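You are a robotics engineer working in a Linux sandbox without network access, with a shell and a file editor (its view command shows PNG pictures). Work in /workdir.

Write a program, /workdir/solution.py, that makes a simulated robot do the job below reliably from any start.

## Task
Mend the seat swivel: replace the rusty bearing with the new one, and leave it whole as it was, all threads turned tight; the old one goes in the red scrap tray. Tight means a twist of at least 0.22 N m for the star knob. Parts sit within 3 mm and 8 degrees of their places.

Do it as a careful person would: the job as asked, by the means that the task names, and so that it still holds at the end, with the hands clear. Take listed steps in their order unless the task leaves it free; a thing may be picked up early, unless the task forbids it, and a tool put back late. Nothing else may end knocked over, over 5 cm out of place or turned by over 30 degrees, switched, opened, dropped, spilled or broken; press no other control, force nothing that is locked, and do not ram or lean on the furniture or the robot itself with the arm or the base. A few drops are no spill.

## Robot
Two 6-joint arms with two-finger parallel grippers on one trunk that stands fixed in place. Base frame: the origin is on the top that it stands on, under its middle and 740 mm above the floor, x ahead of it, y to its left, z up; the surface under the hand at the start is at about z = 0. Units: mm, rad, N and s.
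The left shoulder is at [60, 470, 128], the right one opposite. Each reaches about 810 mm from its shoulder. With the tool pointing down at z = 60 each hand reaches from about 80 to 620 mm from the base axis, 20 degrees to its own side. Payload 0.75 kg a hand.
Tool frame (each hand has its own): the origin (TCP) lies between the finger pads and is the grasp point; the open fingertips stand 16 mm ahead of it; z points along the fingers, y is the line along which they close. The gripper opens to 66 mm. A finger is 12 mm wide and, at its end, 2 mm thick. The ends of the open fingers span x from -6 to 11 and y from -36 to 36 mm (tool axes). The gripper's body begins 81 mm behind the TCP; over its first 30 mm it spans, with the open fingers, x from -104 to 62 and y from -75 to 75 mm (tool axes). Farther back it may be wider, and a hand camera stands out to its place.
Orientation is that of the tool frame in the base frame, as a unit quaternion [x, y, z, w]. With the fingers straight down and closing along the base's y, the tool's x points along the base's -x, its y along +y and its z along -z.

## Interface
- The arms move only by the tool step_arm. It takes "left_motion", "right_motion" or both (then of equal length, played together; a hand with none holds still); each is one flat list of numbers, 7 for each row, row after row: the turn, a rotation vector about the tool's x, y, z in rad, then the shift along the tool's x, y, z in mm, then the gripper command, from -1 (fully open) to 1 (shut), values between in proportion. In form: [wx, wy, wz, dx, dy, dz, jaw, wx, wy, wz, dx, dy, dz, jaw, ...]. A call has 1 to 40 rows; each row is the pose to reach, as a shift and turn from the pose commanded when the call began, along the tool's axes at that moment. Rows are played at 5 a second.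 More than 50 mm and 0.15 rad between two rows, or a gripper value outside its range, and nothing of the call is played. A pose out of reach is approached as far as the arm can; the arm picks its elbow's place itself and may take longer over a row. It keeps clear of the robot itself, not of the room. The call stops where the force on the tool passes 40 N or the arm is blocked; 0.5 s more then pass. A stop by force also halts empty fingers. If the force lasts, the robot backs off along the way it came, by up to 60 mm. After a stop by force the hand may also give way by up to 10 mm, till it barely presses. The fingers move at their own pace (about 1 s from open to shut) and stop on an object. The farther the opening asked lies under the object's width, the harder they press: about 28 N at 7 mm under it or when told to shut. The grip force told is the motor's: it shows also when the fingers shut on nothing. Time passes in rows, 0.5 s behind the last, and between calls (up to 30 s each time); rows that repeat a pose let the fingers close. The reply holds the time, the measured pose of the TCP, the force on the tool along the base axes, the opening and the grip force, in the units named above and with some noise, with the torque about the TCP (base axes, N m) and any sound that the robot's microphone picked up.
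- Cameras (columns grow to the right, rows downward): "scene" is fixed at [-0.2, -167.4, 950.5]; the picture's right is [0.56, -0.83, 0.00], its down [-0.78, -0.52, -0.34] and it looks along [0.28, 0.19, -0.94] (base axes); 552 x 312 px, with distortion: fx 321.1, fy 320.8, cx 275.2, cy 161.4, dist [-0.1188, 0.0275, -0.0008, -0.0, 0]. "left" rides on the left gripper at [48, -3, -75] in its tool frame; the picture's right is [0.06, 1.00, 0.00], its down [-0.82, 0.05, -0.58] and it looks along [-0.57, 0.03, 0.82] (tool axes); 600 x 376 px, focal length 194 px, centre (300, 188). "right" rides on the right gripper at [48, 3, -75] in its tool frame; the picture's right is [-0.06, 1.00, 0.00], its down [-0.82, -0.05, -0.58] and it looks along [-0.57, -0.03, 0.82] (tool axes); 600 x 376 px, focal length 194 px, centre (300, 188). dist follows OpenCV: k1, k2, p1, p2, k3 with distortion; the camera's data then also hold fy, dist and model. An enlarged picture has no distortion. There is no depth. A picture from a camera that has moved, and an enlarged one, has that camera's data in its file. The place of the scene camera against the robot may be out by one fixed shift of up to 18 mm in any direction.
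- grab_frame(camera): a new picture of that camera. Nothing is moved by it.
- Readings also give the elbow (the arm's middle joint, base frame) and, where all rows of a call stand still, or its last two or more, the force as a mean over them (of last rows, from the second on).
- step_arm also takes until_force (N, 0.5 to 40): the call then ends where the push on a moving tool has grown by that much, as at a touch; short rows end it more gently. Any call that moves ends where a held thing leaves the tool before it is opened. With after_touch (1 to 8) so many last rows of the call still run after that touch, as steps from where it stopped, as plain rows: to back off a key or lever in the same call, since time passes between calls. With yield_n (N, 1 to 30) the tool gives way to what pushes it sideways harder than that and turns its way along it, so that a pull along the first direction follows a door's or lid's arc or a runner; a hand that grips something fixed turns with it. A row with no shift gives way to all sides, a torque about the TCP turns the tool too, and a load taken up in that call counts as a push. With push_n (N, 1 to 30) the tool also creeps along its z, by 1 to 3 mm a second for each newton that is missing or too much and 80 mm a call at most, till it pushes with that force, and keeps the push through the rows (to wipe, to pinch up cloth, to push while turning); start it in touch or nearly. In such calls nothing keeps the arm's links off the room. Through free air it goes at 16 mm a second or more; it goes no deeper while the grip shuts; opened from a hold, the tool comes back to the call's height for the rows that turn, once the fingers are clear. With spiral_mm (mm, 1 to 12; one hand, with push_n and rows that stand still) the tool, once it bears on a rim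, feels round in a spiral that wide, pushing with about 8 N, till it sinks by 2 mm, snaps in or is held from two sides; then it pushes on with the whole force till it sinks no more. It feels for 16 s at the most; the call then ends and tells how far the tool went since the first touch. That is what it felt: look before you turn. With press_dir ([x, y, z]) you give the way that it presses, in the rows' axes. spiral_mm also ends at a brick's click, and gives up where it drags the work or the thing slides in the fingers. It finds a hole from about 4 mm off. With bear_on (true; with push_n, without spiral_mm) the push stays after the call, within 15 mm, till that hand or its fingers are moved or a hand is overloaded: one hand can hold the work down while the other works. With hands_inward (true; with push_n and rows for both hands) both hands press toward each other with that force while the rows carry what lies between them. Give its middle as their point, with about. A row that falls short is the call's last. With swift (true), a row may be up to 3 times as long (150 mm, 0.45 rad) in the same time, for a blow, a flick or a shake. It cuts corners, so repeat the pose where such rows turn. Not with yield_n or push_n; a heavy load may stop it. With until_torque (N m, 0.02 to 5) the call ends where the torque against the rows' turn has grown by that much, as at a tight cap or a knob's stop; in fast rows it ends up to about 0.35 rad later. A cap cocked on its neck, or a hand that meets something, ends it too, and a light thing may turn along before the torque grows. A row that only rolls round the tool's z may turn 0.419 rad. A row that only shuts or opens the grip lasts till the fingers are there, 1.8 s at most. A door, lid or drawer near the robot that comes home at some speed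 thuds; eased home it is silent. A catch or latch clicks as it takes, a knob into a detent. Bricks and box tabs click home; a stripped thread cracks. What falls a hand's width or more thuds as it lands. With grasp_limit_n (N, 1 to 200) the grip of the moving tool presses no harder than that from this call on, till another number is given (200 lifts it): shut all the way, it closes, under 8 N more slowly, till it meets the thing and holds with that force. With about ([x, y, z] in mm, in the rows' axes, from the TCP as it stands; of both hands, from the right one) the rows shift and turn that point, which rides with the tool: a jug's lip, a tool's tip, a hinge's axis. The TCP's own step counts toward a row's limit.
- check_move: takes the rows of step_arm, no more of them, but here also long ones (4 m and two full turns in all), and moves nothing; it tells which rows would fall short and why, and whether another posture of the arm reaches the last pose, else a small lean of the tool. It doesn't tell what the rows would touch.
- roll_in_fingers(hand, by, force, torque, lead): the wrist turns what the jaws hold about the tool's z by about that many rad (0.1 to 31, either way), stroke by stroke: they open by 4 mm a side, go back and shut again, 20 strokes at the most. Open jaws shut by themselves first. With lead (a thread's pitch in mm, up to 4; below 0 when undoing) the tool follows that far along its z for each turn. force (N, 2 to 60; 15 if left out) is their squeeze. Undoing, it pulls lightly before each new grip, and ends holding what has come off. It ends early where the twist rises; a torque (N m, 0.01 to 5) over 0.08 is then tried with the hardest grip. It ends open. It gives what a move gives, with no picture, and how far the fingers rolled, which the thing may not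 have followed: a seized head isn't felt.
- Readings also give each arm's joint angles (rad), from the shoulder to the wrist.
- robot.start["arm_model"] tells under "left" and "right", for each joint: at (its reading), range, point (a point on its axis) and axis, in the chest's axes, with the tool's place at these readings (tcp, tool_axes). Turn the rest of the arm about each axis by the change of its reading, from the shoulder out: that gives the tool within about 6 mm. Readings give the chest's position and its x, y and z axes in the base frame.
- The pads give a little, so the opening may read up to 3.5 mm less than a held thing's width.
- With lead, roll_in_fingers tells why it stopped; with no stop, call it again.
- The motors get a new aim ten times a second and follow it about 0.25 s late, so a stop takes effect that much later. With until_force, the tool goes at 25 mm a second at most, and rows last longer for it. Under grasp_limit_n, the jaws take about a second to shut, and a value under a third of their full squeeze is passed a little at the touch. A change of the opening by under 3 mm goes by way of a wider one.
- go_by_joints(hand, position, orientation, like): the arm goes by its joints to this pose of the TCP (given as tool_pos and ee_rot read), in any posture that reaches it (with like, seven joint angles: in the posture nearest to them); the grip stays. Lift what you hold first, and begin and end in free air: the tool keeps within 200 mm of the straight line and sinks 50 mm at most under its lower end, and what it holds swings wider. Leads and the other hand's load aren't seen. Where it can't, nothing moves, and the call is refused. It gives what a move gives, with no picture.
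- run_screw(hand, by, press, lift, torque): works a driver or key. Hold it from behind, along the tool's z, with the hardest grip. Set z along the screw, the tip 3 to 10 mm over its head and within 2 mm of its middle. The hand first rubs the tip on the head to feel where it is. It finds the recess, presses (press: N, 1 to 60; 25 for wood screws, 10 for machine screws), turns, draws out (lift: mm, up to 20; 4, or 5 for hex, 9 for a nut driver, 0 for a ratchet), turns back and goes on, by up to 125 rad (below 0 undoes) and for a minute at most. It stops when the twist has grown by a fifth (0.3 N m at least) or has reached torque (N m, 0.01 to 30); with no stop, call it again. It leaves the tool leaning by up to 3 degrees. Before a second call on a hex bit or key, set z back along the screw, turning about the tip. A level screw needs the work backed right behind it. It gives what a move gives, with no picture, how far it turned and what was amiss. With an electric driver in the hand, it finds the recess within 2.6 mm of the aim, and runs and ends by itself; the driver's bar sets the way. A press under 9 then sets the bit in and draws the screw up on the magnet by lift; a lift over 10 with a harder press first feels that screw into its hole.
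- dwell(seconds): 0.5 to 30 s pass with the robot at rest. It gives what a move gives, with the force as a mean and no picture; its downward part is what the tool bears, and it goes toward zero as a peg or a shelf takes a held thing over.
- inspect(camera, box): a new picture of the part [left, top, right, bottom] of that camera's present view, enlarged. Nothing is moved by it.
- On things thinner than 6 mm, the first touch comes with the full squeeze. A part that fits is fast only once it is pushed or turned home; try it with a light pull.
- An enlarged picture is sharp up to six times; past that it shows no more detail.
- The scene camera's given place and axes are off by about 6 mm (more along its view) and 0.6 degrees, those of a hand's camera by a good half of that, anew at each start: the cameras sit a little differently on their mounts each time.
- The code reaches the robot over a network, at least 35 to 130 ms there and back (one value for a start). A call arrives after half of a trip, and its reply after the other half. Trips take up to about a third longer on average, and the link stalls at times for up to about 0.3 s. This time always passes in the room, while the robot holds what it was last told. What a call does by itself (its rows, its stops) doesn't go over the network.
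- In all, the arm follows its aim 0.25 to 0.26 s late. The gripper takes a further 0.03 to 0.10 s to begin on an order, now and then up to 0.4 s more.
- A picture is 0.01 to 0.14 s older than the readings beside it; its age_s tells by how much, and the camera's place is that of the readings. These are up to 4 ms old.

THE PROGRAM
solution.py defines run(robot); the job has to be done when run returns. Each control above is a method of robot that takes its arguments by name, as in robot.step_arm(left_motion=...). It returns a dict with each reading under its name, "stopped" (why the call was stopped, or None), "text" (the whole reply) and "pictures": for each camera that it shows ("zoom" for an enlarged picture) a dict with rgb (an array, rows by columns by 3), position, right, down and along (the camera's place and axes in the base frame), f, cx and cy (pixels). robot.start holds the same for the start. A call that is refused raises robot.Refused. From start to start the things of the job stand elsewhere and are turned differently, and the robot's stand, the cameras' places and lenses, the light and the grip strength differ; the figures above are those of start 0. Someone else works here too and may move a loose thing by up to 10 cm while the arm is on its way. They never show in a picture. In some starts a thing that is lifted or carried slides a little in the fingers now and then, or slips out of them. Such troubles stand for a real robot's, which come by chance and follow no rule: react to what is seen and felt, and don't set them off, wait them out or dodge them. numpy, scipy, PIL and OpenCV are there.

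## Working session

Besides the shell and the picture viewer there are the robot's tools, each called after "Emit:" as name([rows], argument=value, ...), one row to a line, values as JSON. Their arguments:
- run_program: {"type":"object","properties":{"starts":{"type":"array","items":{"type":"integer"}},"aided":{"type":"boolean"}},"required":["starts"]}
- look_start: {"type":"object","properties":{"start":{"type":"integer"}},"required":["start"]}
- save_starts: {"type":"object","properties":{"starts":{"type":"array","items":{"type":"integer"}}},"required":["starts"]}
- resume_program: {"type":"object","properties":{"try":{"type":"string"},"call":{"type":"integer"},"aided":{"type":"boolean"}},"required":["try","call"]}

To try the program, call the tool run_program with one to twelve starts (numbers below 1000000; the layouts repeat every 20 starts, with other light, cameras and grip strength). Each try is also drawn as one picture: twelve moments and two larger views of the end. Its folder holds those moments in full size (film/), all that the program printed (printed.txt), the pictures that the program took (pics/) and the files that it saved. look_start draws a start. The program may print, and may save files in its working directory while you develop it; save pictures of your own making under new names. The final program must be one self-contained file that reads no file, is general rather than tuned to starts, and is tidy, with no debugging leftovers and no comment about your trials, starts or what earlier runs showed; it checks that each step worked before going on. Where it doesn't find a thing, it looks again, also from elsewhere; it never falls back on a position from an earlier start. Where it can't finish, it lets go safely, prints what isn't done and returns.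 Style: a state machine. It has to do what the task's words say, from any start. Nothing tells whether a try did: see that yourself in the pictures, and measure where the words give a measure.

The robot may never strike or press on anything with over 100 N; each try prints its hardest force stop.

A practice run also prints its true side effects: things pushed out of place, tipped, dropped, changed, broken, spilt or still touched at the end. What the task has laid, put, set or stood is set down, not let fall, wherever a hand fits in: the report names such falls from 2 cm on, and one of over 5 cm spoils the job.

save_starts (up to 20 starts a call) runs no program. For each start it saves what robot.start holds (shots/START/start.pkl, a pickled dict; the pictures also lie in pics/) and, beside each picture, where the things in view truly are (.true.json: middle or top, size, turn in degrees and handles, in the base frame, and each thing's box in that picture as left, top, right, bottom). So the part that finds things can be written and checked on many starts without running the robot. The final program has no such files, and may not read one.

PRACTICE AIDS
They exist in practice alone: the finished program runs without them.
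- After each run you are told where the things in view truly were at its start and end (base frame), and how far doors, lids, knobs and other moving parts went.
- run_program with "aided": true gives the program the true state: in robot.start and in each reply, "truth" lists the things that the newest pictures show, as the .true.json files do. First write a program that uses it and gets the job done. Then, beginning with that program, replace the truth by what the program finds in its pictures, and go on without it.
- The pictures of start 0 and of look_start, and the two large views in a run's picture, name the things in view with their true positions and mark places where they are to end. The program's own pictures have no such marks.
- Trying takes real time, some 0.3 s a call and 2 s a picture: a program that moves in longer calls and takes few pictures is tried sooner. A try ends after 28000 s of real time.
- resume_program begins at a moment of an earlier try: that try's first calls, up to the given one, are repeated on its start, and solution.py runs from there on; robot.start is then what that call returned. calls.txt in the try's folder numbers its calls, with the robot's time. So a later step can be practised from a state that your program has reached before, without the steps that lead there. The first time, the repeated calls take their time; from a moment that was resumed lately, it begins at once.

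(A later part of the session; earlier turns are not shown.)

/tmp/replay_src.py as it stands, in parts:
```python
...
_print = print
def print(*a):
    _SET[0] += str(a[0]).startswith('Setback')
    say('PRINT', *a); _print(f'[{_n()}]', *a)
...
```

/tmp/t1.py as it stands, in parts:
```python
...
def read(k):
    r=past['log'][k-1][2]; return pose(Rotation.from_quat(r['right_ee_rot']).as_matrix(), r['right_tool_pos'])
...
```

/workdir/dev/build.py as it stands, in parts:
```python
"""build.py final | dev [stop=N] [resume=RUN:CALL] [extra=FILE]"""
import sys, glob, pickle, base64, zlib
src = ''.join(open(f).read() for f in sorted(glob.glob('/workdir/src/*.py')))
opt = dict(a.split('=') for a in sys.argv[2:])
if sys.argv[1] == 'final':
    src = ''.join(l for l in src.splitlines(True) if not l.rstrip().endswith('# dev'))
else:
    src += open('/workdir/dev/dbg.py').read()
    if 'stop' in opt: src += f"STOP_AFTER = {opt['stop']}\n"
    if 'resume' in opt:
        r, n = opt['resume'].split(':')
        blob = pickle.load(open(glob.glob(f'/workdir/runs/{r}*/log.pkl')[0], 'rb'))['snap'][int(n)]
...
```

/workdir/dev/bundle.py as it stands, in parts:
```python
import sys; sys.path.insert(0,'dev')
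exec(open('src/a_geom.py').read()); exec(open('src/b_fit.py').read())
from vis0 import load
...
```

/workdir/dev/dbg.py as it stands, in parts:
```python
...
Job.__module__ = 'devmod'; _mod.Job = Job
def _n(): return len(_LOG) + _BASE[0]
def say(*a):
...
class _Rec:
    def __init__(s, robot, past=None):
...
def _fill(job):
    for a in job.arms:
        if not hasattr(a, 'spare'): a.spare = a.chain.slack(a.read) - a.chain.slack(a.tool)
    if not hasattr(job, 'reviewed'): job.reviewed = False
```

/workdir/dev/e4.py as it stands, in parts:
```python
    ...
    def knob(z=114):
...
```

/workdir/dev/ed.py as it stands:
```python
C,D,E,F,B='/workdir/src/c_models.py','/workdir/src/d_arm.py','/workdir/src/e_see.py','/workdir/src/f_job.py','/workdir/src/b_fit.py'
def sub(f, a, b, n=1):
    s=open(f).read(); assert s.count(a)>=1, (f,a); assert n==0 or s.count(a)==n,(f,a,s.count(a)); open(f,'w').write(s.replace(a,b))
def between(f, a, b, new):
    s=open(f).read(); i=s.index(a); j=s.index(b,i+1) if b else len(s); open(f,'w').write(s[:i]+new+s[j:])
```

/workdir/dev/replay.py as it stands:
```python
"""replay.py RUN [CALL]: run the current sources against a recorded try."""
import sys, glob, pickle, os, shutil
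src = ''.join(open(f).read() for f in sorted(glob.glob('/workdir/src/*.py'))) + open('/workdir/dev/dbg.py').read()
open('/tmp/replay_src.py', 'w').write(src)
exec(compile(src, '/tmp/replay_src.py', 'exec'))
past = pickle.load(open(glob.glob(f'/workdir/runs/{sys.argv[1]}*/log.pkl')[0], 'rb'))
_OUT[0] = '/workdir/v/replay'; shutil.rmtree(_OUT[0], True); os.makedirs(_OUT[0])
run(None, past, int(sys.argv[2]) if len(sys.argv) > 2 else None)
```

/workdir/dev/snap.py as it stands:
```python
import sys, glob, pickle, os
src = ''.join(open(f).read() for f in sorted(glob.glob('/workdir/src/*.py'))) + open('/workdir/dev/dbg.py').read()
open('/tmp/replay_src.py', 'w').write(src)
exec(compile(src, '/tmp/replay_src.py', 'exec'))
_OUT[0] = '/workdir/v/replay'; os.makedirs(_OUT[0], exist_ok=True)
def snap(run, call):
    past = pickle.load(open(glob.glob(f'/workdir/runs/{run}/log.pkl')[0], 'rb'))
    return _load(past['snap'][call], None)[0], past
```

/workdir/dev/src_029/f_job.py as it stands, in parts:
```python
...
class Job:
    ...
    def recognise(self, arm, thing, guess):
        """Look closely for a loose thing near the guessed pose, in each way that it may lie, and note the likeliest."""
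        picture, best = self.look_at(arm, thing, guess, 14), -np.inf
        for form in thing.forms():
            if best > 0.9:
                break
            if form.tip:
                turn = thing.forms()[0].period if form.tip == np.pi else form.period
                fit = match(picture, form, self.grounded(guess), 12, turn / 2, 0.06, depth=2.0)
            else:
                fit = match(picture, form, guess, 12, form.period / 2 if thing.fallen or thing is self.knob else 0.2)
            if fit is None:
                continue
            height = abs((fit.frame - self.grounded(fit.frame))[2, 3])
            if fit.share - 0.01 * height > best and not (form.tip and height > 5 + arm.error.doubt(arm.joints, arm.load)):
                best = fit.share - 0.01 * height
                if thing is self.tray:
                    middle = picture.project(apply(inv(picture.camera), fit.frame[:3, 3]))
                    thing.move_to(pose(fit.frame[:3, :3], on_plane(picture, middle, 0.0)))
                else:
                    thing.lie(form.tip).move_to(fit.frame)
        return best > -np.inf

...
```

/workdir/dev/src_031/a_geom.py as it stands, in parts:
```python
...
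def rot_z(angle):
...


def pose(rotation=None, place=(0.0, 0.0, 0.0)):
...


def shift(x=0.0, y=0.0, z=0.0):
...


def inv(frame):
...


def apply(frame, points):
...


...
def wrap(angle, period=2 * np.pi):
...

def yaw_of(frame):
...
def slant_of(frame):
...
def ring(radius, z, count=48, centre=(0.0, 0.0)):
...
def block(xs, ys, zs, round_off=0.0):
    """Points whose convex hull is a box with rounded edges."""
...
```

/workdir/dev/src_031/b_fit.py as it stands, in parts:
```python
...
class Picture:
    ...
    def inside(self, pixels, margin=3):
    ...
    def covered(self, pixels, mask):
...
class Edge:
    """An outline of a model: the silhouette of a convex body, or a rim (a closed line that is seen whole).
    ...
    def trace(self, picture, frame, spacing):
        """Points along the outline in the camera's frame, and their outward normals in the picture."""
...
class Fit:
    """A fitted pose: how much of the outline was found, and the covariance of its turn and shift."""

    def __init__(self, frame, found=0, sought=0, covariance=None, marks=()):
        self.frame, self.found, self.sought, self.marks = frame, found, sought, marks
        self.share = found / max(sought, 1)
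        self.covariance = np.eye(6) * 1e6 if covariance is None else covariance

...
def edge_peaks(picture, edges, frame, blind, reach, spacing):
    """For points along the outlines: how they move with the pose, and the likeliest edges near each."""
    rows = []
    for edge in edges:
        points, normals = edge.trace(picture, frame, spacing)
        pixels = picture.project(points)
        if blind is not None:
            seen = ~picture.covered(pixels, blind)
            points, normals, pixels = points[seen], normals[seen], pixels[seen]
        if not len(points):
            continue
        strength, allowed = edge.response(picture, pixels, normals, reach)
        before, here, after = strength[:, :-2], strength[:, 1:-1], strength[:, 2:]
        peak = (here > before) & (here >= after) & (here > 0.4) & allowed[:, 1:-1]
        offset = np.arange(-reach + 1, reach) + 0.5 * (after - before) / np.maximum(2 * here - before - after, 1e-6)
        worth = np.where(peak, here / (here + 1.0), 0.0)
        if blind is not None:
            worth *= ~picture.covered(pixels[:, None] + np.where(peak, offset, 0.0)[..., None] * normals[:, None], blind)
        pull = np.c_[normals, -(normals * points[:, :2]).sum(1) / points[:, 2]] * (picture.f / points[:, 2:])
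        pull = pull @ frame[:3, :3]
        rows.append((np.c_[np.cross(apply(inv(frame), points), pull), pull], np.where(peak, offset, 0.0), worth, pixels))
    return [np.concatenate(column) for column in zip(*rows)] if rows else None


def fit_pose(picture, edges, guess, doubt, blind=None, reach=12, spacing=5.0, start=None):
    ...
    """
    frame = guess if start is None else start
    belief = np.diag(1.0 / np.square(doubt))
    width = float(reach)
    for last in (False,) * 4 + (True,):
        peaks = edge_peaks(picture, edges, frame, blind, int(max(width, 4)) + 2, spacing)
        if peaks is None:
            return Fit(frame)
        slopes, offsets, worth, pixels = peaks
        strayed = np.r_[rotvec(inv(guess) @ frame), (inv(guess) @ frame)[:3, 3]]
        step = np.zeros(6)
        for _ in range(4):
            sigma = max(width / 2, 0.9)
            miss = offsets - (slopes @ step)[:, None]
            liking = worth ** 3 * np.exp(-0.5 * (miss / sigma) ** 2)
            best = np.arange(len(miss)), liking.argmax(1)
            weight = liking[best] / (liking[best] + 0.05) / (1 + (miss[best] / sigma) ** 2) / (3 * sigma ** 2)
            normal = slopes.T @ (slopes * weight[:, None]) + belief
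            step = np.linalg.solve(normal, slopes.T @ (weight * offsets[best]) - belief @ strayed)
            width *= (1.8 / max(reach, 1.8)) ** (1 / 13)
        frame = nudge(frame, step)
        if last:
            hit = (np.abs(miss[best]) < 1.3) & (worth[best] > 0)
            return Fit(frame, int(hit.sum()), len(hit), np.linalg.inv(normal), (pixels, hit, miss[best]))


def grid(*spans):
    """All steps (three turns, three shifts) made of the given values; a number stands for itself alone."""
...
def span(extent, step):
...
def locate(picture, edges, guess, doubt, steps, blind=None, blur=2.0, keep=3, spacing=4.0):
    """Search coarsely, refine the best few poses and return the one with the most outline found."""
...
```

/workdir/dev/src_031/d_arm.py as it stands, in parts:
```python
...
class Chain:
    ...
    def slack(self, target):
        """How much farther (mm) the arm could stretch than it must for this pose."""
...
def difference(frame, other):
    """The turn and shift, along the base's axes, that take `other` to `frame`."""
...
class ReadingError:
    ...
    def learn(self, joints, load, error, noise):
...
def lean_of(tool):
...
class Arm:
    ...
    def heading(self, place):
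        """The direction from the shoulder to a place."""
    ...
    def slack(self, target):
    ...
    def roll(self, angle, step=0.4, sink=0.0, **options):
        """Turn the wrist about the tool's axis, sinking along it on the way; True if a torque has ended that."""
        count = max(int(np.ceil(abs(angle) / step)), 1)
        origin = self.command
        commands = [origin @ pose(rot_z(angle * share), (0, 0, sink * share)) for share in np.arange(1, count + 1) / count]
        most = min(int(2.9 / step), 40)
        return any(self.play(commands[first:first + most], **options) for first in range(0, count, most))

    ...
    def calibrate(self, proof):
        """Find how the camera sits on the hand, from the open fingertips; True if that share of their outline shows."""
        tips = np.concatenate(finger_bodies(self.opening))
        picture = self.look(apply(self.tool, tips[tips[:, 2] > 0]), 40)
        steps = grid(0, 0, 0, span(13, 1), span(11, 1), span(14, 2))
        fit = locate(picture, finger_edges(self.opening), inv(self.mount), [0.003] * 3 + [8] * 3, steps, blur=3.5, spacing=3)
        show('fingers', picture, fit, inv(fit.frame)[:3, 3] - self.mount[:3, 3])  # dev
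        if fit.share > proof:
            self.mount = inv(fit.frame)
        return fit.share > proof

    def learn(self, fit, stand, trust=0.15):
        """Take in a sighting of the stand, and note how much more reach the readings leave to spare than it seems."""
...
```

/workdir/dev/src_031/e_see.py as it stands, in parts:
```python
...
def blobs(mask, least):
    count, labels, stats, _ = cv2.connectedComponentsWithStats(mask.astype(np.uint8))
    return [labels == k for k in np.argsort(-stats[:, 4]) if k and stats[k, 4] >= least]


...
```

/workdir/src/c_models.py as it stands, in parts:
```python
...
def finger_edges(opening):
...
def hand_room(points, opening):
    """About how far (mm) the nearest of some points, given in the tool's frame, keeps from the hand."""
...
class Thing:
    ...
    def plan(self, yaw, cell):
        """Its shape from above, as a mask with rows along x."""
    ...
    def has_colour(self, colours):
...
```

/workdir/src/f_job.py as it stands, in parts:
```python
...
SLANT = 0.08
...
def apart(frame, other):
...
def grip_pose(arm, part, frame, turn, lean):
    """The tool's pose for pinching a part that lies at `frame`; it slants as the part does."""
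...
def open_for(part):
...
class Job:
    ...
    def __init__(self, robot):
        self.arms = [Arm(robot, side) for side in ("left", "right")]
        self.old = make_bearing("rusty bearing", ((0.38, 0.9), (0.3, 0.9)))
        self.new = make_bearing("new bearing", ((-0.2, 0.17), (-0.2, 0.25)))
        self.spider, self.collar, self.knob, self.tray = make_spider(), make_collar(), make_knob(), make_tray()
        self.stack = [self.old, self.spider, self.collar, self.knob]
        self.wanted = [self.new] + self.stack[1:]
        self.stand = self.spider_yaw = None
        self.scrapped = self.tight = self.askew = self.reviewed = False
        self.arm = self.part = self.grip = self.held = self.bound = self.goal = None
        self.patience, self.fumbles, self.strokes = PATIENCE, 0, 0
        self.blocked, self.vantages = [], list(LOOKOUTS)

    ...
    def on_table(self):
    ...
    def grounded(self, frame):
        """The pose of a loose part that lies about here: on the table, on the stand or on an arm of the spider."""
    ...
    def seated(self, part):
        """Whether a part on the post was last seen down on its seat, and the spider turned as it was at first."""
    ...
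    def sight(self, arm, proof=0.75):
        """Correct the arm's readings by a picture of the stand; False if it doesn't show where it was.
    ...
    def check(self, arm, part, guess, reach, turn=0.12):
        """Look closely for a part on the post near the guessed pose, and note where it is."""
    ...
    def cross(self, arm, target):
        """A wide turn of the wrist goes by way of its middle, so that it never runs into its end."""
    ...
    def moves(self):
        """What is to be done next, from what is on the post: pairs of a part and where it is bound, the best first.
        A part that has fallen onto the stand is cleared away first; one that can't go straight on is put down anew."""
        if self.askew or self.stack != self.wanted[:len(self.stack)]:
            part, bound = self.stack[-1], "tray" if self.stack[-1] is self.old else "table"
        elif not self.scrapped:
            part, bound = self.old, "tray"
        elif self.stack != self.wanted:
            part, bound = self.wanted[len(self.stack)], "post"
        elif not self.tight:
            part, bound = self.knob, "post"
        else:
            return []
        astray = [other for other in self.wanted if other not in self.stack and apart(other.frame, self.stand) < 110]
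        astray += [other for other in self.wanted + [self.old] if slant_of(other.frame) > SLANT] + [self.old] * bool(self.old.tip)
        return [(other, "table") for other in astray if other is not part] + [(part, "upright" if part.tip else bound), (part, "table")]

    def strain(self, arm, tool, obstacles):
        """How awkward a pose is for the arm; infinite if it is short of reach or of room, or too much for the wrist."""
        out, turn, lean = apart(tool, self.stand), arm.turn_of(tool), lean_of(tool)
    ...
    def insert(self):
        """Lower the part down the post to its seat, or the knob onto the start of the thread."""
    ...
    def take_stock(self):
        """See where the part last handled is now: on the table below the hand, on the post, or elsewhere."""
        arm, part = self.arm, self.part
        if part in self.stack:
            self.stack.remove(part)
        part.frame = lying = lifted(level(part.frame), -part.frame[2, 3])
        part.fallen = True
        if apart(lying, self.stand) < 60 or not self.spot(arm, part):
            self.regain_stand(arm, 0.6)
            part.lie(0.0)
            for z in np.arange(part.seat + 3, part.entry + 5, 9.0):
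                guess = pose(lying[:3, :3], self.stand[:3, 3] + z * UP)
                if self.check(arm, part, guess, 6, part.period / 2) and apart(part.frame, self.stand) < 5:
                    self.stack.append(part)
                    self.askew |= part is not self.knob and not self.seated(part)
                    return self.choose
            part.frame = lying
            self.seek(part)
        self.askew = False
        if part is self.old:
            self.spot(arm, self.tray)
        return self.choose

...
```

```bash
cd /workdir; python - <<'E'
import glob,re
n=0
for f in sorted(glob.glob('/workdir/runs/0[12]*/say.txt')):
    S=re.findall(r'STATE (\w+) ?(.*?) t [\d.]+', open(f).read())
    if not any(s[0]=='survey' for s in S): continue
    n+=1
    ev=[a[1] for a,b in zip(S,S[1:]) if a[0]=='approach' and b[0]=='choose']+[ 'carry2 '+a[1] for a,b in zip(S,S[1:]) if a[0]=='carry' and b[0]=='carry']
    if ev: print(f.split('/')[3], ev)
print(n)
E
cat > /tmp/q.py <<'E'
exec(open('/workdir/dev/snap.py').read())
say = lambda *a: None
for run, call in (('031_start96', 414), ('031_start92', 396)):
    job, past = snap(run, call)
    job.part, job.bound = job.collar, 'post'
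    print(run, job.plan(), job.grip is not None and lean_of(job.grip))
import re
for run in ('031_start103', '031_start96'):
    call = int(re.findall(r'\[(\d+)\] STATE choose rusty', open(f'/workdir/runs/{run}/say.txt').read())[-1])
    job, past = snap(run, call)
    print(run, [p.name for p in job.stack], [(t.name, t.frame[:2, 3]) for t in job.on_table()])
    job.part, job.bound = job.new, 'post'
    for x in range(540, 380, -20):
        row = ''
        for y in range(20, 400, 25):
            job.new.frame = shift(x, y, 0)
            row += ' +' if job.plan() else ' .'
        _print(x, row)
E
time python /tmp/q.py
```

```text
010_start4 ['brass collar post right']
011_start1 ['brass collar post right']
011_start13 ['spider post left']
011_start8 ['new bearing post left']
012_start12 ['carry2 rusty bearing tray right']
012_start4 ['rusty bearing table left']
016_start12 ['spider post right']
016_start30 ['new bearing post left']
016_start33 ['carry2 rusty bearing tray right']
016_start9 ['star knob post right']
024_start11 ['carry2 rusty bearing tray right']
024_start45 ['star knob post right']
024_start46 ['spider post right']
024_start53 ['carry2 rusty bearing tray right']
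025_start51 ['carry2 rusty bearing tray right']
025_start57 ['carry2 rusty bearing tray right']
025_start69 ['star knob post right']
027_start11 ['carry2 rusty bearing tray right']
027_start71 ['carry2 rusty bearing tray right']
027_start75 ['new bearing post left']
029_start87 ['carry2 rusty bearing tray right']
029_start94 ['rusty bearing tray right']
86
[0] 031_start96 True 0.3599999999999998
[0] 031_start92 False False
[0] 031_start103 [] [('new bearing', array([429.97, 225.61])), ('spider', array([273.05, 240.38])), ('brass collar', array([176.47, 133.6 ])), ('star knob', array([ 170.  , -259.95])), ('rusty bearing', array([ 302.17, -223.04])), ('scrap tray', array([ 308.25, -252.46]))]
540  . . . . . . . . . . . . . . . .
520  . . . . . . . . + . + + + . . .
500  + + + + + + + + + + + + + + . .
480  + + + + + + + + + + + + + + . .
460  + + + + + + + + + + + + + + . .
440  . + + + + + + + + + + + + + . .
420  . . + + + + + + + + + + + + . .
400  . . . + + + + + + + + + + + . .
[0] 031_start96 [] [('new bearing', array([273.51, 203.6 ])), ('spider', array([183.04,  52.5 ])), ('brass collar', array([489.89, 175.15])), ('star knob', array([189.89, 261.12])), ('rusty bearing', array([ 368.88, -205.83])), ('scrap tray', array([ 366.27, -206.97]))]
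540  . . . . . . . . . . . . . . . .
520  . . . . . . . + + + . + + + + +
500  + + + + + + . . + + + + + + + +
480  + + + + + + . + + + + + + + + +
460  + + + + + + + + + + + + + + + +
440  + + + + + + + + + + + + + + + +
420  . . . . + + + + + + + + + + + +
400  . . . . + + + + + + + + + + + +
real	0m3.463s
user	0m3.521s
sys	0m0.106s
```

```bash
cd /workdir; python - <<'E'
import sys; sys.path.insert(0,'dev')
from ed import *
sub(F, "                    self.askew |= part is not self.knob and not self.seated(part)\n", "")
sub(F, "self.askew", "self.jammed", 0)
sub(F, """        if self.jammed or self.stack != self.wanted[:len(self.stack)]:
""", """        askew = any(part is not self.knob and not self.seated(part) for part in self.stack)
        if askew or self.jammed or self.stack != self.wanted[:len(self.stack)]:
""")
sub(F, """        astray += [other for other in self.wanted + [self.old] if slant_of(other.frame) > SLANT] + [self.old] * bool(self.old.tip)
        return [(other, "table") for other in astray if other is not part] + [(part, "upright" if part.tip else bound), (part, "table")]
""", """        astray += [other for other in self.wanted + [self.old] if slant_of(other.frame) > SLANT]
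        astray += [self.old] * bool(self.old.tip)
        first = [(other, "table") for other in astray if other is not part]
        return first + [(part, "upright" if part.tip else bound), (part, "table")]
""")
sub(F, "A part that has fallen onto the stand is cleared away first;", "A part that has fallen onto the stand, or lies awry, is cleared away first;")
sub('dev/dbg.py', "    if not hasattr(job, 'reviewed'): job.reviewed = False", "    if not hasattr(job, 'reviewed'): job.reviewed = False\n    if not hasattr(job, 'jammed'): job.jammed = False")
E
grep -n "jammed\|askew" src/f_job.py; grep "STATE take_stock" runs/031_start99/say.txt; python dev/build.py dev stop=8 resume=031_start99:244
```

```text
45:        self.scrapped = self.tight = self.jammed = self.reviewed = False
302:        askew = any(part is not self.knob and not self.seated(part) for part in self.stack)
303:        if askew or self.jammed or self.stack != self.wanted[:len(self.stack)]:
543:        self.jammed, self.strokes, self.fumbles, arm.load = False, 0, 0, part.load
653:            self.jammed = True
733:        self.jammed = False
[204] STATE take_stock spider table left t 281.3
[244] STATE take_stock rusty bearing tray right t 349.1
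[311] STATE take_stock spider post left t 445.8
1887 lines
```

Emit:
resume_program(try="031_start99", call=244)

```text
start 99: the program ran to its end; ended at 735 s after 259 calls; force stops 0; side effects: sw rusty was dropped, not set down; picture: runs/032_start99/film.png
truly, at the start (base frame, mm): new bearing middle [345.0, 180.0, 8.0], turned -180.0 degrees; seat spider middle [349.0, 39.0, 86.0], turned -90.0 degrees; brass collar middle [349.0, 39.0, 105.0], turned -90.0 degrees; star knob middle [349.0, 38.0, 121.0], turned -90.0 degrees; rusty bearing middle [349.0, 39.0, 64.0], turned -90.0 degrees; scrap top [343.0, -190.0, 4.0], turned -60.0 degrees; swivel stand middle [349.0, 39.0, 60.0], turned -90.0 degrees; red scrap tray middle [343.0, -190.0, 15.0], turned -60.0 degrees; leaflet middle [645.0, 44.0, 133.0], turned -88.0 degrees
truly, at the end (base frame, mm): new bearing middle [348.0, 38.0, 64.0], turned -134.0 degrees; seat spider middle [348.0, 38.0, 86.0], turned -91.0 degrees; brass collar middle [348.0, 38.0, 105.0], turned -81.0 degrees; star knob middle [349.0, 39.0, 121.0], turned 48.0 degrees; rusty bearing middle [365.0, -183.0, 30.0], turned -151.0 degrees; scrap top [347.0, -200.0, 4.0], turned -56.0 degrees; red scrap tray middle [347.0, -200.0, 15.0], turned -56.0 degrees; yellow duster middle [278.0, 528.0, 25.0], its own corners [[383.0, 567.0, 5.0], [331.0, 483.0, 29.0], [223.0, 466.0, 39.0], [223.0, 595.0, 61.0]], 21% lying open; cloth tub middle [389.0, 524.0, 40.0], turned -90.0 degrees; orange t-shirt middle [406.0, -579.0, 44.0], its own corners (two of the hem, then the upper outer ends) [[414.0, -673.0, 3.0], [388.0, -569.0, 2.0], [533.0, -660.0, 12.0], [347.0, -647.0, 1.0]], the middle of its top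 edge [438.0, -469.0, 4.0], 12% lying open; green cloth middle [478.0, 533.0, 34.0], its own corners [[509.0, 529.0, 5.0], [455.0, 448.0, 7.0], [545.0, 455.0, 53.0], [495.0, 630.0, 62.0]], 26% lying open; swivel stand middle [348.0, 38.0, 60.0], turned -91.0 degrees
[503] left to do: []
[503] real 371 cpu 29 sim 734.6 pics 55
```

```bash
cd /workdir; grep "STATE choose\|plan\|spotted\|PRINT" runs/032_start99/say.txt | head -30 | cut -c1-150; cat > /tmp/q.py <<'E'
exec(open('/workdir/dev/snap.py').read())
say = lambda *a: None
job, past = snap('032_start99', 248)
part = job.part = job.old
print(part.frame, part.tip, part.pinch, part.leans, job.tray.frame)
obstacles = job.obstacles(part)
arm = job.arms[1]
step = min(part.period, np.pi)
turns = wrap(yaw_of(part.frame) - arm.heading(part.frame[:3, 3]), step) + step * span(1, 1)
for lean in part.leans:
    row = []
    for turn in turns:
        tool = grip_pose(arm, part, part.frame, turn, lean)
        row.append(f"{turn:5.2f} {arm.slack(tool):4.0f}/{hand_room(apply(inv(tool), obstacles), open_for(part)):3.0f} {job.strain(arm, tool, obstacles):5.1f}")
    _print(lean, ' | '.join(row))
E
python /tmp/q.py
```

```text
[247] spotted rusty bearing tip 1.57 [ 363.62 -179.22    5.71] slant 0.0 scrapped True
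[248] spotted scrap tray tip 0.0 [ 345.73 -196.81    2.67] slant 0.0 scrapped True
[248] STATE choose rusty bearing tray right t 0
[248] plan rusty bearing table strain inf right False
[248] plan new bearing post strain 7.5 left (np.float64(0.14), np.float64(-1.0))
[253] spotted new bearing tip 0.0 [342.54 183.62   1.63] slant 0.0 scrapped True
[255] spotted new bearing tip 0.0 [342.85 183.28   0.87] slant 0.0 scrapped True
[298] STATE choose new bearing post left t 415.3
[298] plan rusty bearing table strain inf left False
[298] plan spider post strain 7.2 left (np.float64(0.14), np.float64(0.84))
[302] spotted spider tip 0.0 [230.62 105.87   2.25] slant 0.0 scrapped True
[304] spotted spider tip 0.0 [231.6  105.24   0.65] slant 0.0 scrapped True
[339] STATE choose spider post left t 475.4
[339] plan rusty bearing table strain inf left False
[339] plan brass collar post strain 2.1 left (np.float64(0.14), np.float64(0.0))
[344] spotted brass collar tip 0.0 [164.58  38.11   0.61] slant 0.0 scrapped True
[346] spotted brass collar tip 0.0 [164.94  37.4   -0.  ] slant 0.0 scrapped True
[376] STATE choose brass collar post left t 519.4
[376] plan rusty bearing table strain inf left False
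[376] plan star knob post strain -0.9 left (np.float64(0.0), np.float64(0.0))
[381] spotted star knob tip 0.0 [306.01 281.04   5.35] slant 0.0 scrapped True
[383] spotted star knob tip 0.0 [307.24 280.42   3.44] slant 0.0 scrapped True
[495] STATE choose star knob post left t 725.5
[503] PRINT left to do: []
[503] PRINT real 371 cpu 29 sim 734.6 pics 55
[0] [[   0.5     0.87    0.    363.62]
 [  -0.87    0.5     0.   -179.22]
 [   0.      0.      1.      5.71]
 [   0.      0.      0.      1.  ]] 1.5707963267948966 26.0 (0.0, 0.2, -0.2, 0.4, -0.4, 0.40004196137116765, -0.320754365423729) [[  -0.57   -0.82    0.    346.47]
 [   0.82   -0.57    0.   -197.01]
 [   0.      0.      1.      0.  ]
 [   0.      0.      0.      1.  ]]
0.0 -1.81  177/ -4   inf |  1.33  177/ -4   inf |  4.47  177/ -4   inf
0.2 -1.81  167/ -4   inf |  1.33  185/ -4   inf |  4.47  167/ -4   inf
-0.2 -1.81  186/ -4   inf |  1.33  166/ -4   inf |  4.47  186/ -4   inf
0.4 -1.81  156/ -5   inf |  1.33  192/ -4   inf |  4.47  156/ -5   inf
-0.4 -1.81  193/ -4   inf |  1.33  154/ -4   inf |  4.47  193/ -4   inf
0.40004196137116765 -1.81  156/ -5   inf |  1.33  192/ -4   inf |  4.47  156/ -5   inf
-0.320754365423729 -1.81  191/ -4   inf |  1.33  159/ -4   inf |  4.47  191/ -4   inf
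```

```bash
cd /workdir; python dev/build.py dev stop=8 resume=031_start99:311
```

```text
1887 lines
```

Emit:
resume_program(try="031_start99", call=311)

```text
start 99: the program ran to its end; ended at 803 s after 233 calls; force stops 0; side effects: sw rusty was dropped, not set down; picture: runs/033_start99/film.png
truly, at the start (base frame, mm): new bearing middle [345.0, 180.0, 8.0], turned -180.0 degrees; seat spider middle [349.0, 39.0, 86.0], turned -90.0 degrees; brass collar middle [349.0, 39.0, 105.0], turned -90.0 degrees; star knob middle [349.0, 38.0, 121.0], turned -90.0 degrees; rusty bearing middle [349.0, 39.0, 64.0], turned -90.0 degrees; scrap top [343.0, -190.0, 4.0], turned -60.0 degrees; swivel stand middle [349.0, 39.0, 60.0], turned -90.0 degrees; red scrap tray middle [343.0, -190.0, 15.0], turned -60.0 degrees; leaflet middle [645.0, 44.0, 133.0], turned -88.0 degrees
truly, at the end (base frame, mm): new bearing middle [349.0, 38.0, 64.0], turned -132.0 degrees; seat spider middle [349.0, 38.0, 86.0], turned -90.0 degrees; brass collar middle [349.0, 38.0, 105.0], turned -79.0 degrees; star knob middle [350.0, 40.0, 121.0], turned 50.0 degrees; rusty bearing middle [365.0, -183.0, 30.0], turned -151.0 degrees; scrap top [347.0, -200.0, 4.0], turned -56.0 degrees; red scrap tray middle [347.0, -200.0, 15.0], turned -56.0 degrees; yellow duster middle [278.0, 528.0, 25.0], its own corners [[383.0, 567.0, 5.0], [331.0, 483.0, 29.0], [223.0, 466.0, 39.0], [223.0, 595.0, 61.0]], 21% lying open; cloth tub middle [389.0, 524.0, 40.0], turned -90.0 degrees; orange t-shirt middle [406.0, -579.0, 44.0], its own corners (two of the hem, then the upper outer ends) [[414.0, -673.0, 3.0], [388.0, -569.0, 2.0], [533.0, -660.0, 12.0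], [347.0, -647.0, 1.0]], the middle of its top edge [438.0, -469.0, 4.0], 12% lying open; swivel stand middle [349.0, 39.0, 60.0], turned -90.0 degrees; green cloth middle [478.0, 533.0, 34.0], its own corners [[509.0, 529.0, 5.0], [455.0, 448.0, 7.0], [545.0, 455.0, 53.0], [495.0, 630.0, 62.0]], 26% lying open
[544] left to do: []
[544] real 348 cpu 41 sim 802.8 pics 52
```

```bash
cd /workdir; python - <<'E'
import sys; sys.path.insert(0,'dev')
from ed import *
sub(B, """    def __init__(self, frame, found=0, sought=0, covariance=None, marks=()):
        self.frame, self.found, self.sought, self.marks = frame, found, sought, marks
""", """    def __init__(self, frame, found=0, sought=0, covariance=None):
        self.frame, self.found, self.sought = frame, found, sought
""")
sub(B, "    rows = []\n    for edge in edges:\n        points, normals = edge.trace(picture, frame, spacing)", "    rows = []\n    _PIX.clear()  # dev\n    for edge in edges:\n        points, normals = edge.trace(picture, frame, spacing)")
sub(B, "np.where(peak, offset, 0.0), worth, pixels))\n", "np.where(peak, offset, 0.0), worth))\n        _PIX.append(pixels)  # dev\n")
sub(B, "slopes, offsets, worth, pixels = peaks", "slopes, offsets, worth = peaks")
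sub(B, "            return Fit(frame, int(hit.sum()), len(hit), np.linalg.inv(normal), (pixels, hit, miss[best]))\n",
 "            return marked(Fit(frame, int(hit.sum()), len(hit), np.linalg.inv(normal)), hit)  # dev\n            return Fit(frame, int(hit.sum()), len(hit), np.linalg.inv(normal))\n")
sub('dev/dbg.py', "def _n(): ", "_PIX = []; Fit.marks = ()\ndef marked(fit, hit):\n    fit.marks = np.concatenate(_PIX), hit\n    return fit\ndef _n(): ")
s = open('src/a_geom.py').read()
open('src/a_geom.py','w').write('''"""Mend the seat swivel: swap its rusty bearing for the new one.

The star knob, the collar and the spider come off the post and wait on the table, the rusty bearing goes into the scrap
tray, the new one takes its place, and the rest go back in order; last the knob is turned tight.

Things are found by fitting their outlines to the hand cameras' pictures. The swivel's stand is the mark by which the
arms' readings are corrected. The steps are the states of the state machine `Job`. Units are mm, rad, N and N m.
"""

''' + s)
E
python dev/build.py final out=/tmp/final.py; python - <<'E'
import ast,re,collections
src=open('/tmp/final.py').read()
t=ast.parse(src)
words=collections.Counter(re.findall(r'[A-Za-z_]\w*',re.sub(r'""".*?"""','',src,flags=re.S)))
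defs=set()
for n in ast.walk(t):
    if isinstance(n,(ast.FunctionDef,ast.ClassDef)): defs.add(n.name)
    if isinstance(n,ast.Name) and isinstance(n.ctx,ast.Store): defs.add(n.id)
    if isinstance(n,ast.Attribute) and isinstance(n.ctx,ast.Store): defs.add(n.attr)
    if isinstance(n,ast.alias): defs.add(n.asname or n.name)
print('once:',[d for d in defs if words[d]<2])
# unused locals / args
for f in ast.walk(t):
    if isinstance(f,ast.FunctionDef):
        st={n.id for n in ast.walk(f) if isinstance(n,ast.Name) and isinstance(n.ctx,ast.Store)}|{a.arg for a in f.args.args}
        ld={n.id for n in ast.walk(f) if isinstance(n,ast.Name) and isinstance(n.ctx,ast.Load)}
        if st-ld-{'_','self'}: print(f.name, st-ld)
import builtins
known=defs|set(dir(builtins))|{a.arg for f in ast.walk(t) if isinstance(f,ast.arguments) for a in f.args+([f.vararg] if f.vararg else [])+([f.kwarg] if f.kwarg else [])}|{h.name for h in ast.walk(t) if isinstance(h,ast.ExceptHandler)}
print('undefined', {n.id for n in ast.walk(t) if isinstance(n,ast.Name)}-known)
L=src.splitlines()
print(collections.Counter(min(len(l)//5*5,140) for l in L if len(l)>120))
for i,l in enumerate(L):
    if len(l)>120: print(i+1,len(l),l.strip()[:150])
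E
```

```text
1760 lines
once: ['run']
blobs {'_', 'count'}
undefined set()
Counter({120: 12, 125: 4, 130: 4})
242 121 worth *= ~picture.covered(pixels[:, None] + np.where(peak, offset, 0.0)[..., None] * normals[:, None], blind)
282 122 return np.stack(np.meshgrid(*[np.atleast_1d(span) for span in spans], indexing="ij"), -1).reshape(-1, 6).astype(float)
307 123 unseen = ~picture.inside(pixels) if blind is None else ~picture.inside(pixels) | picture.covered(pixels, blind)
439 122 """A part of the swivel. It belongs on the post at the height `seat`, and is a close fit from the height `entry` down.
446 124 def __init__(self, name, tints, shape, seat, entry, pinch, width, load, leans=(0.14, 0.25, 0.36), falls=(), waist=None):
517 122 edges = [Edge(ring(20, 28, 96), None, 3), Edge(bore, None, 3)] + [Edge(line, None, 4, [hub]) for line in arms + holes]
831 123 commands = [origin @ pose(rot_z(angle * share), (0, 0, sink * share)) for share in np.arange(1, count + 1) / count]
865 125 fit = locate(picture, finger_edges(self.opening), inv(self.mount), [0.003] * 3 + [8] * 3, steps, blur=3.5, spacing=3)
873 121 lever = np.block([[np.eye(3), np.zeros((3, 3))], [np.cross(np.eye(3), tool[:3, 3] - stand[:3, 3]).T, np.eye(3)]])
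875 121 self.error.learn(self.joints, self.load, difference(tool, self.read), trust * slopes @ fit.covariance @ slopes.T)
982 133 if fit.share > thing.proof and fit.found > 40 and thing.has_colour(picture.rgb[shown] * picture.white).sum() > 0.3 * shown.sum():
1006 121 """The fit of the stand near its guessed pose, or None. The search widens till nearly all of its outline is found."""
1072 126 return [thing for thing in self.wanted + [self.old, self.tray] if thing.frame is not None and thing not in self.stack]
1188 126 """Look closely at each guess, for each way that the thing may lie: how sure it is, its tip and pose, and the picture.
1203 132 height, sure = abs((fit.frame - self.grounded(fit.frame))[2, 3]), fit.share + credit * (apart(fit.frame, guess) < 5)
1313 134 A part that has fallen onto the stand, or lies awry, is cleared away first; one that can't go straight on is put down anew."""
1340 126 return 4 * abs(turn) + 30 * abs(tool[2, 1]) + 0.8 * max(45 - slack, 0) + 3 * max(14 - room, 0) + 0.5 * max(cramped, 0)
1352 134 if gaps[k] > 12 and slack[k] > 10 and reach[k] > 230 and all(np.abs(spots[k] - other[:2]).max() > 30 for other in chosen):
1365 122 taken = np.concatenate([taken] + [spot + ring(share * self.spider.radius, 0) for share in (0.3, 0.65, 1)])
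1510 121 if not self.sight(arm) or not any(self.check(arm, knob, knob.frame, 4, turn) for turn in (0.2, knob.period / 2)):
```

```bash
cd /workdir; python - <<'E'
import sys; sys.path.insert(0,'dev')
from ed import *
sub(B, """            worth *= ~picture.covered(pixels[:, None] + np.where(peak, offset, 0.0)[..., None] * normals[:, None], blind)
""", """            worth *= ~picture.covered(pixels[:, None] + offset[..., None] * normals[:, None], blind)
""")
sub(B, """        worth = np.where(peak, here / (here + 1.0), 0.0)
""", """        offset, worth = np.where(peak, offset, 0.0), np.where(peak, here / (here + 1.0), 0.0)
""")
sub(B, "pull], np.where(peak, offset, 0.0), worth))", "pull], offset, worth))")
sub(B, """    return np.stack(np.meshgrid(*[np.atleast_1d(span) for span in spans], indexing="ij"), -1).reshape(-1, 6).astype(float)
""", """    axes = [np.atleast_1d(values).astype(float) for values in spans]
    return np.stack(np.meshgrid(*axes, indexing="ij"), -1).reshape(-1, 6)
""")
sub(B, """            unseen = ~picture.inside(pixels) if blind is None else ~picture.inside(pixels) | picture.covered(pixels, blind)
""", """            unseen = ~picture.inside(pixels)
            if blind is not None:
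                unseen |= picture.covered(pixels, blind)
""")
sub(C, '''"""A part of the swivel. It belongs on the post at the height `seat`, and is a close fit from the height `entry` down.''',
 '''"""A part of the swivel. It belongs on the post at the height `seat`, and is a close fit from `entry` down.''')
sub(C, "load, leans=(0.14, 0.25, 0.36), falls=(), waist=None):", "load,\n                 leans=(0.14, 0.25, 0.36), falls=(), waist=None):")
sub(C, "Edge(bore, None, 3)] + [Edge(line, None, 4, [hub]) for line in arms + holes]", "Edge(bore, None, 3)]\n    edges += [Edge(line, None, 4, [hub]) for line in arms + holes]")
sub(D, """        origin = self.command
        commands = [origin @ pose(rot_z(angle * share), (0, 0, sink * share)) for share in np.arange(1, count + 1) / count]
""", """        shares = np.arange(1, count + 1) / count
        commands = [self.command @ pose(rot_z(angle * share), (0, 0, sink * share)) for share in shares]
""")
sub(D, """        steps = grid(0, 0, 0, span(13, 1), span(11, 1), span(14, 2))
        fit = locate(picture, finger_edges(self.opening), inv(self.mount), [0.003] * 3 + [8] * 3, steps, blur=3.5, spacing=3)
""", """        steps, doubt = grid(0, 0, 0, span(13, 1), span(11, 1), span(14, 2)), [0.003] * 3 + [8] * 3
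        fit = locate(picture, finger_edges(self.opening), inv(self.mount), doubt, steps, blur=3.5, spacing=3)
""")
sub(D, """        lever = np.block([[np.eye(3), np.zeros((3, 3))], [np.cross(np.eye(3), tool[:3, 3] - stand[:3, 3]).T, np.eye(3)]])
""", """        lever = np.eye(6)
        lever[3:, :3] = np.cross(np.eye(3), tool[:3, 3] - stand[:3, 3]).T
""")
sub(D, """        self.error.learn(self.joints, self.load, difference(tool, self.read), trust * slopes @ fit.covariance @ slopes.T)
""", """        noise = trust * slopes @ fit.covariance @ slopes.T
        self.error.learn(self.joints, self.load, difference(tool, self.read), noise)
""")
sub(E, "    count, labels, stats, _ =", "    _, labels, stats, _ =")
sub(E, """    if fit.share > thing.proof and fit.found > 40 and thing.has_colour(picture.rgb[shown] * picture.white).sum() > 0.3 * shown.sum():
""", """    coloured = thing.has_colour(picture.rgb[shown] * picture.white).sum() > 0.3 * shown.sum()
    if fit.share > thing.proof and fit.found > 40 and coloured:
""")
sub(E, "The search widens till nearly all of its outline is found.", "The search widens till nearly all its outline is found.")
sub(F, """        return [thing for thing in self.wanted + [self.old, self.tray] if thing.frame is not None and thing not in self.stack]
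""", """        things = self.wanted + [self.old, self.tray]
        return [thing for thing in things if thing.frame is not None and thing not in self.stack]
""")
sub(F, '''"""Look closely at each guess, for each way that the thing may lie: how sure it is, its tip and pose, and the picture.
''', '''"""Look closely at each guess, for each way that the thing may lie: how sure it is, its tip, pose and picture.
''')
sub(F, """                height, sure = abs((fit.frame - self.grounded(fit.frame))[2, 3]), fit.share + credit * (apart(fit.frame, guess) < 5)
""", """                height = abs((fit.frame - self.grounded(fit.frame))[2, 3])
                sure = fit.share + credit * (apart(fit.frame, guess) < 5)
""")
sub(F, """A part that has fallen onto the stand, or lies awry, is cleared away first; one that can't go straight on is put down anew.""",
 """Parts that lie on the stand or awry are cleared away first; one that can't go straight on is put down anew.""")
sub(F, """        return 4 * abs(turn) + 30 * abs(tool[2, 1]) + 0.8 * max(45 - slack, 0) + 3 * max(14 - room, 0) + 0.5 * max(cramped, 0)
""", """        narrow = 0.8 * max(45 - slack, 0) + 3 * max(14 - room, 0) + 0.5 * max(cramped, 0)
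        return 4 * abs(turn) + 30 * abs(tool[2, 1]) + narrow
""")
sub(F, """            if gaps[k] > 12 and slack[k] > 10 and reach[k] > 230 and all(np.abs(spots[k] - other[:2]).max() > 30 for other in chosen):
""", """            usable = gaps[k] > 12 and slack[k] > 10 and reach[k] > 230
            if usable and all(np.abs(spots[k] - other[:2]).max() > 30 for other in chosen):
""")
sub(F, """                taken = np.concatenate([taken] + [spot + ring(share * self.spider.radius, 0) for share in (0.3, 0.65, 1)])
""", """                kept = [spot + ring(share * self.spider.radius, 0) for share in (0.3, 0.65, 1)]
                taken = np.concatenate([taken] + kept)
""")
sub(F, """        if not self.sight(arm) or not any(self.check(arm, knob, knob.frame, 4, turn) for turn in (0.2, knob.period / 2)):
""", """        turns = 0.2, knob.period / 2
        if not self.sight(arm) or not any(self.check(arm, knob, knob.frame, 4, turn) for turn in turns):
""")
E
python dev/build.py final out=/tmp/final.py; awk 'length>120' /tmp/final.py | wc -l; python dev/replay.py 033_start99 2>&1 | tail -3; (time python dev/replay.py 029_start88) 2>&1 | tail -6; grep -c . v/replay/say.txt runs/029_start88/say.txt; grep DIVERGES v/replay/say.txt
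```

```text
1774 lines
0
KeyError: 'left'
 CRASH
[0] real 0 cpu 1 sim 0 pics 0
[506] The swivel is mended.
[506] real 49 cpu 51 sim 745.2 pics 111

real	0m49.643s
user	0m50.122s
sys	0m0.481s
v/replay/say.txt:461
runs/029_start88/say.txt:446
```

```bash
cd /workdir; python dev/build.py dev stop=8; cp -r src dev/src_034; grep -c "DROP" solution.py
```

```text
1915 lines
0
```

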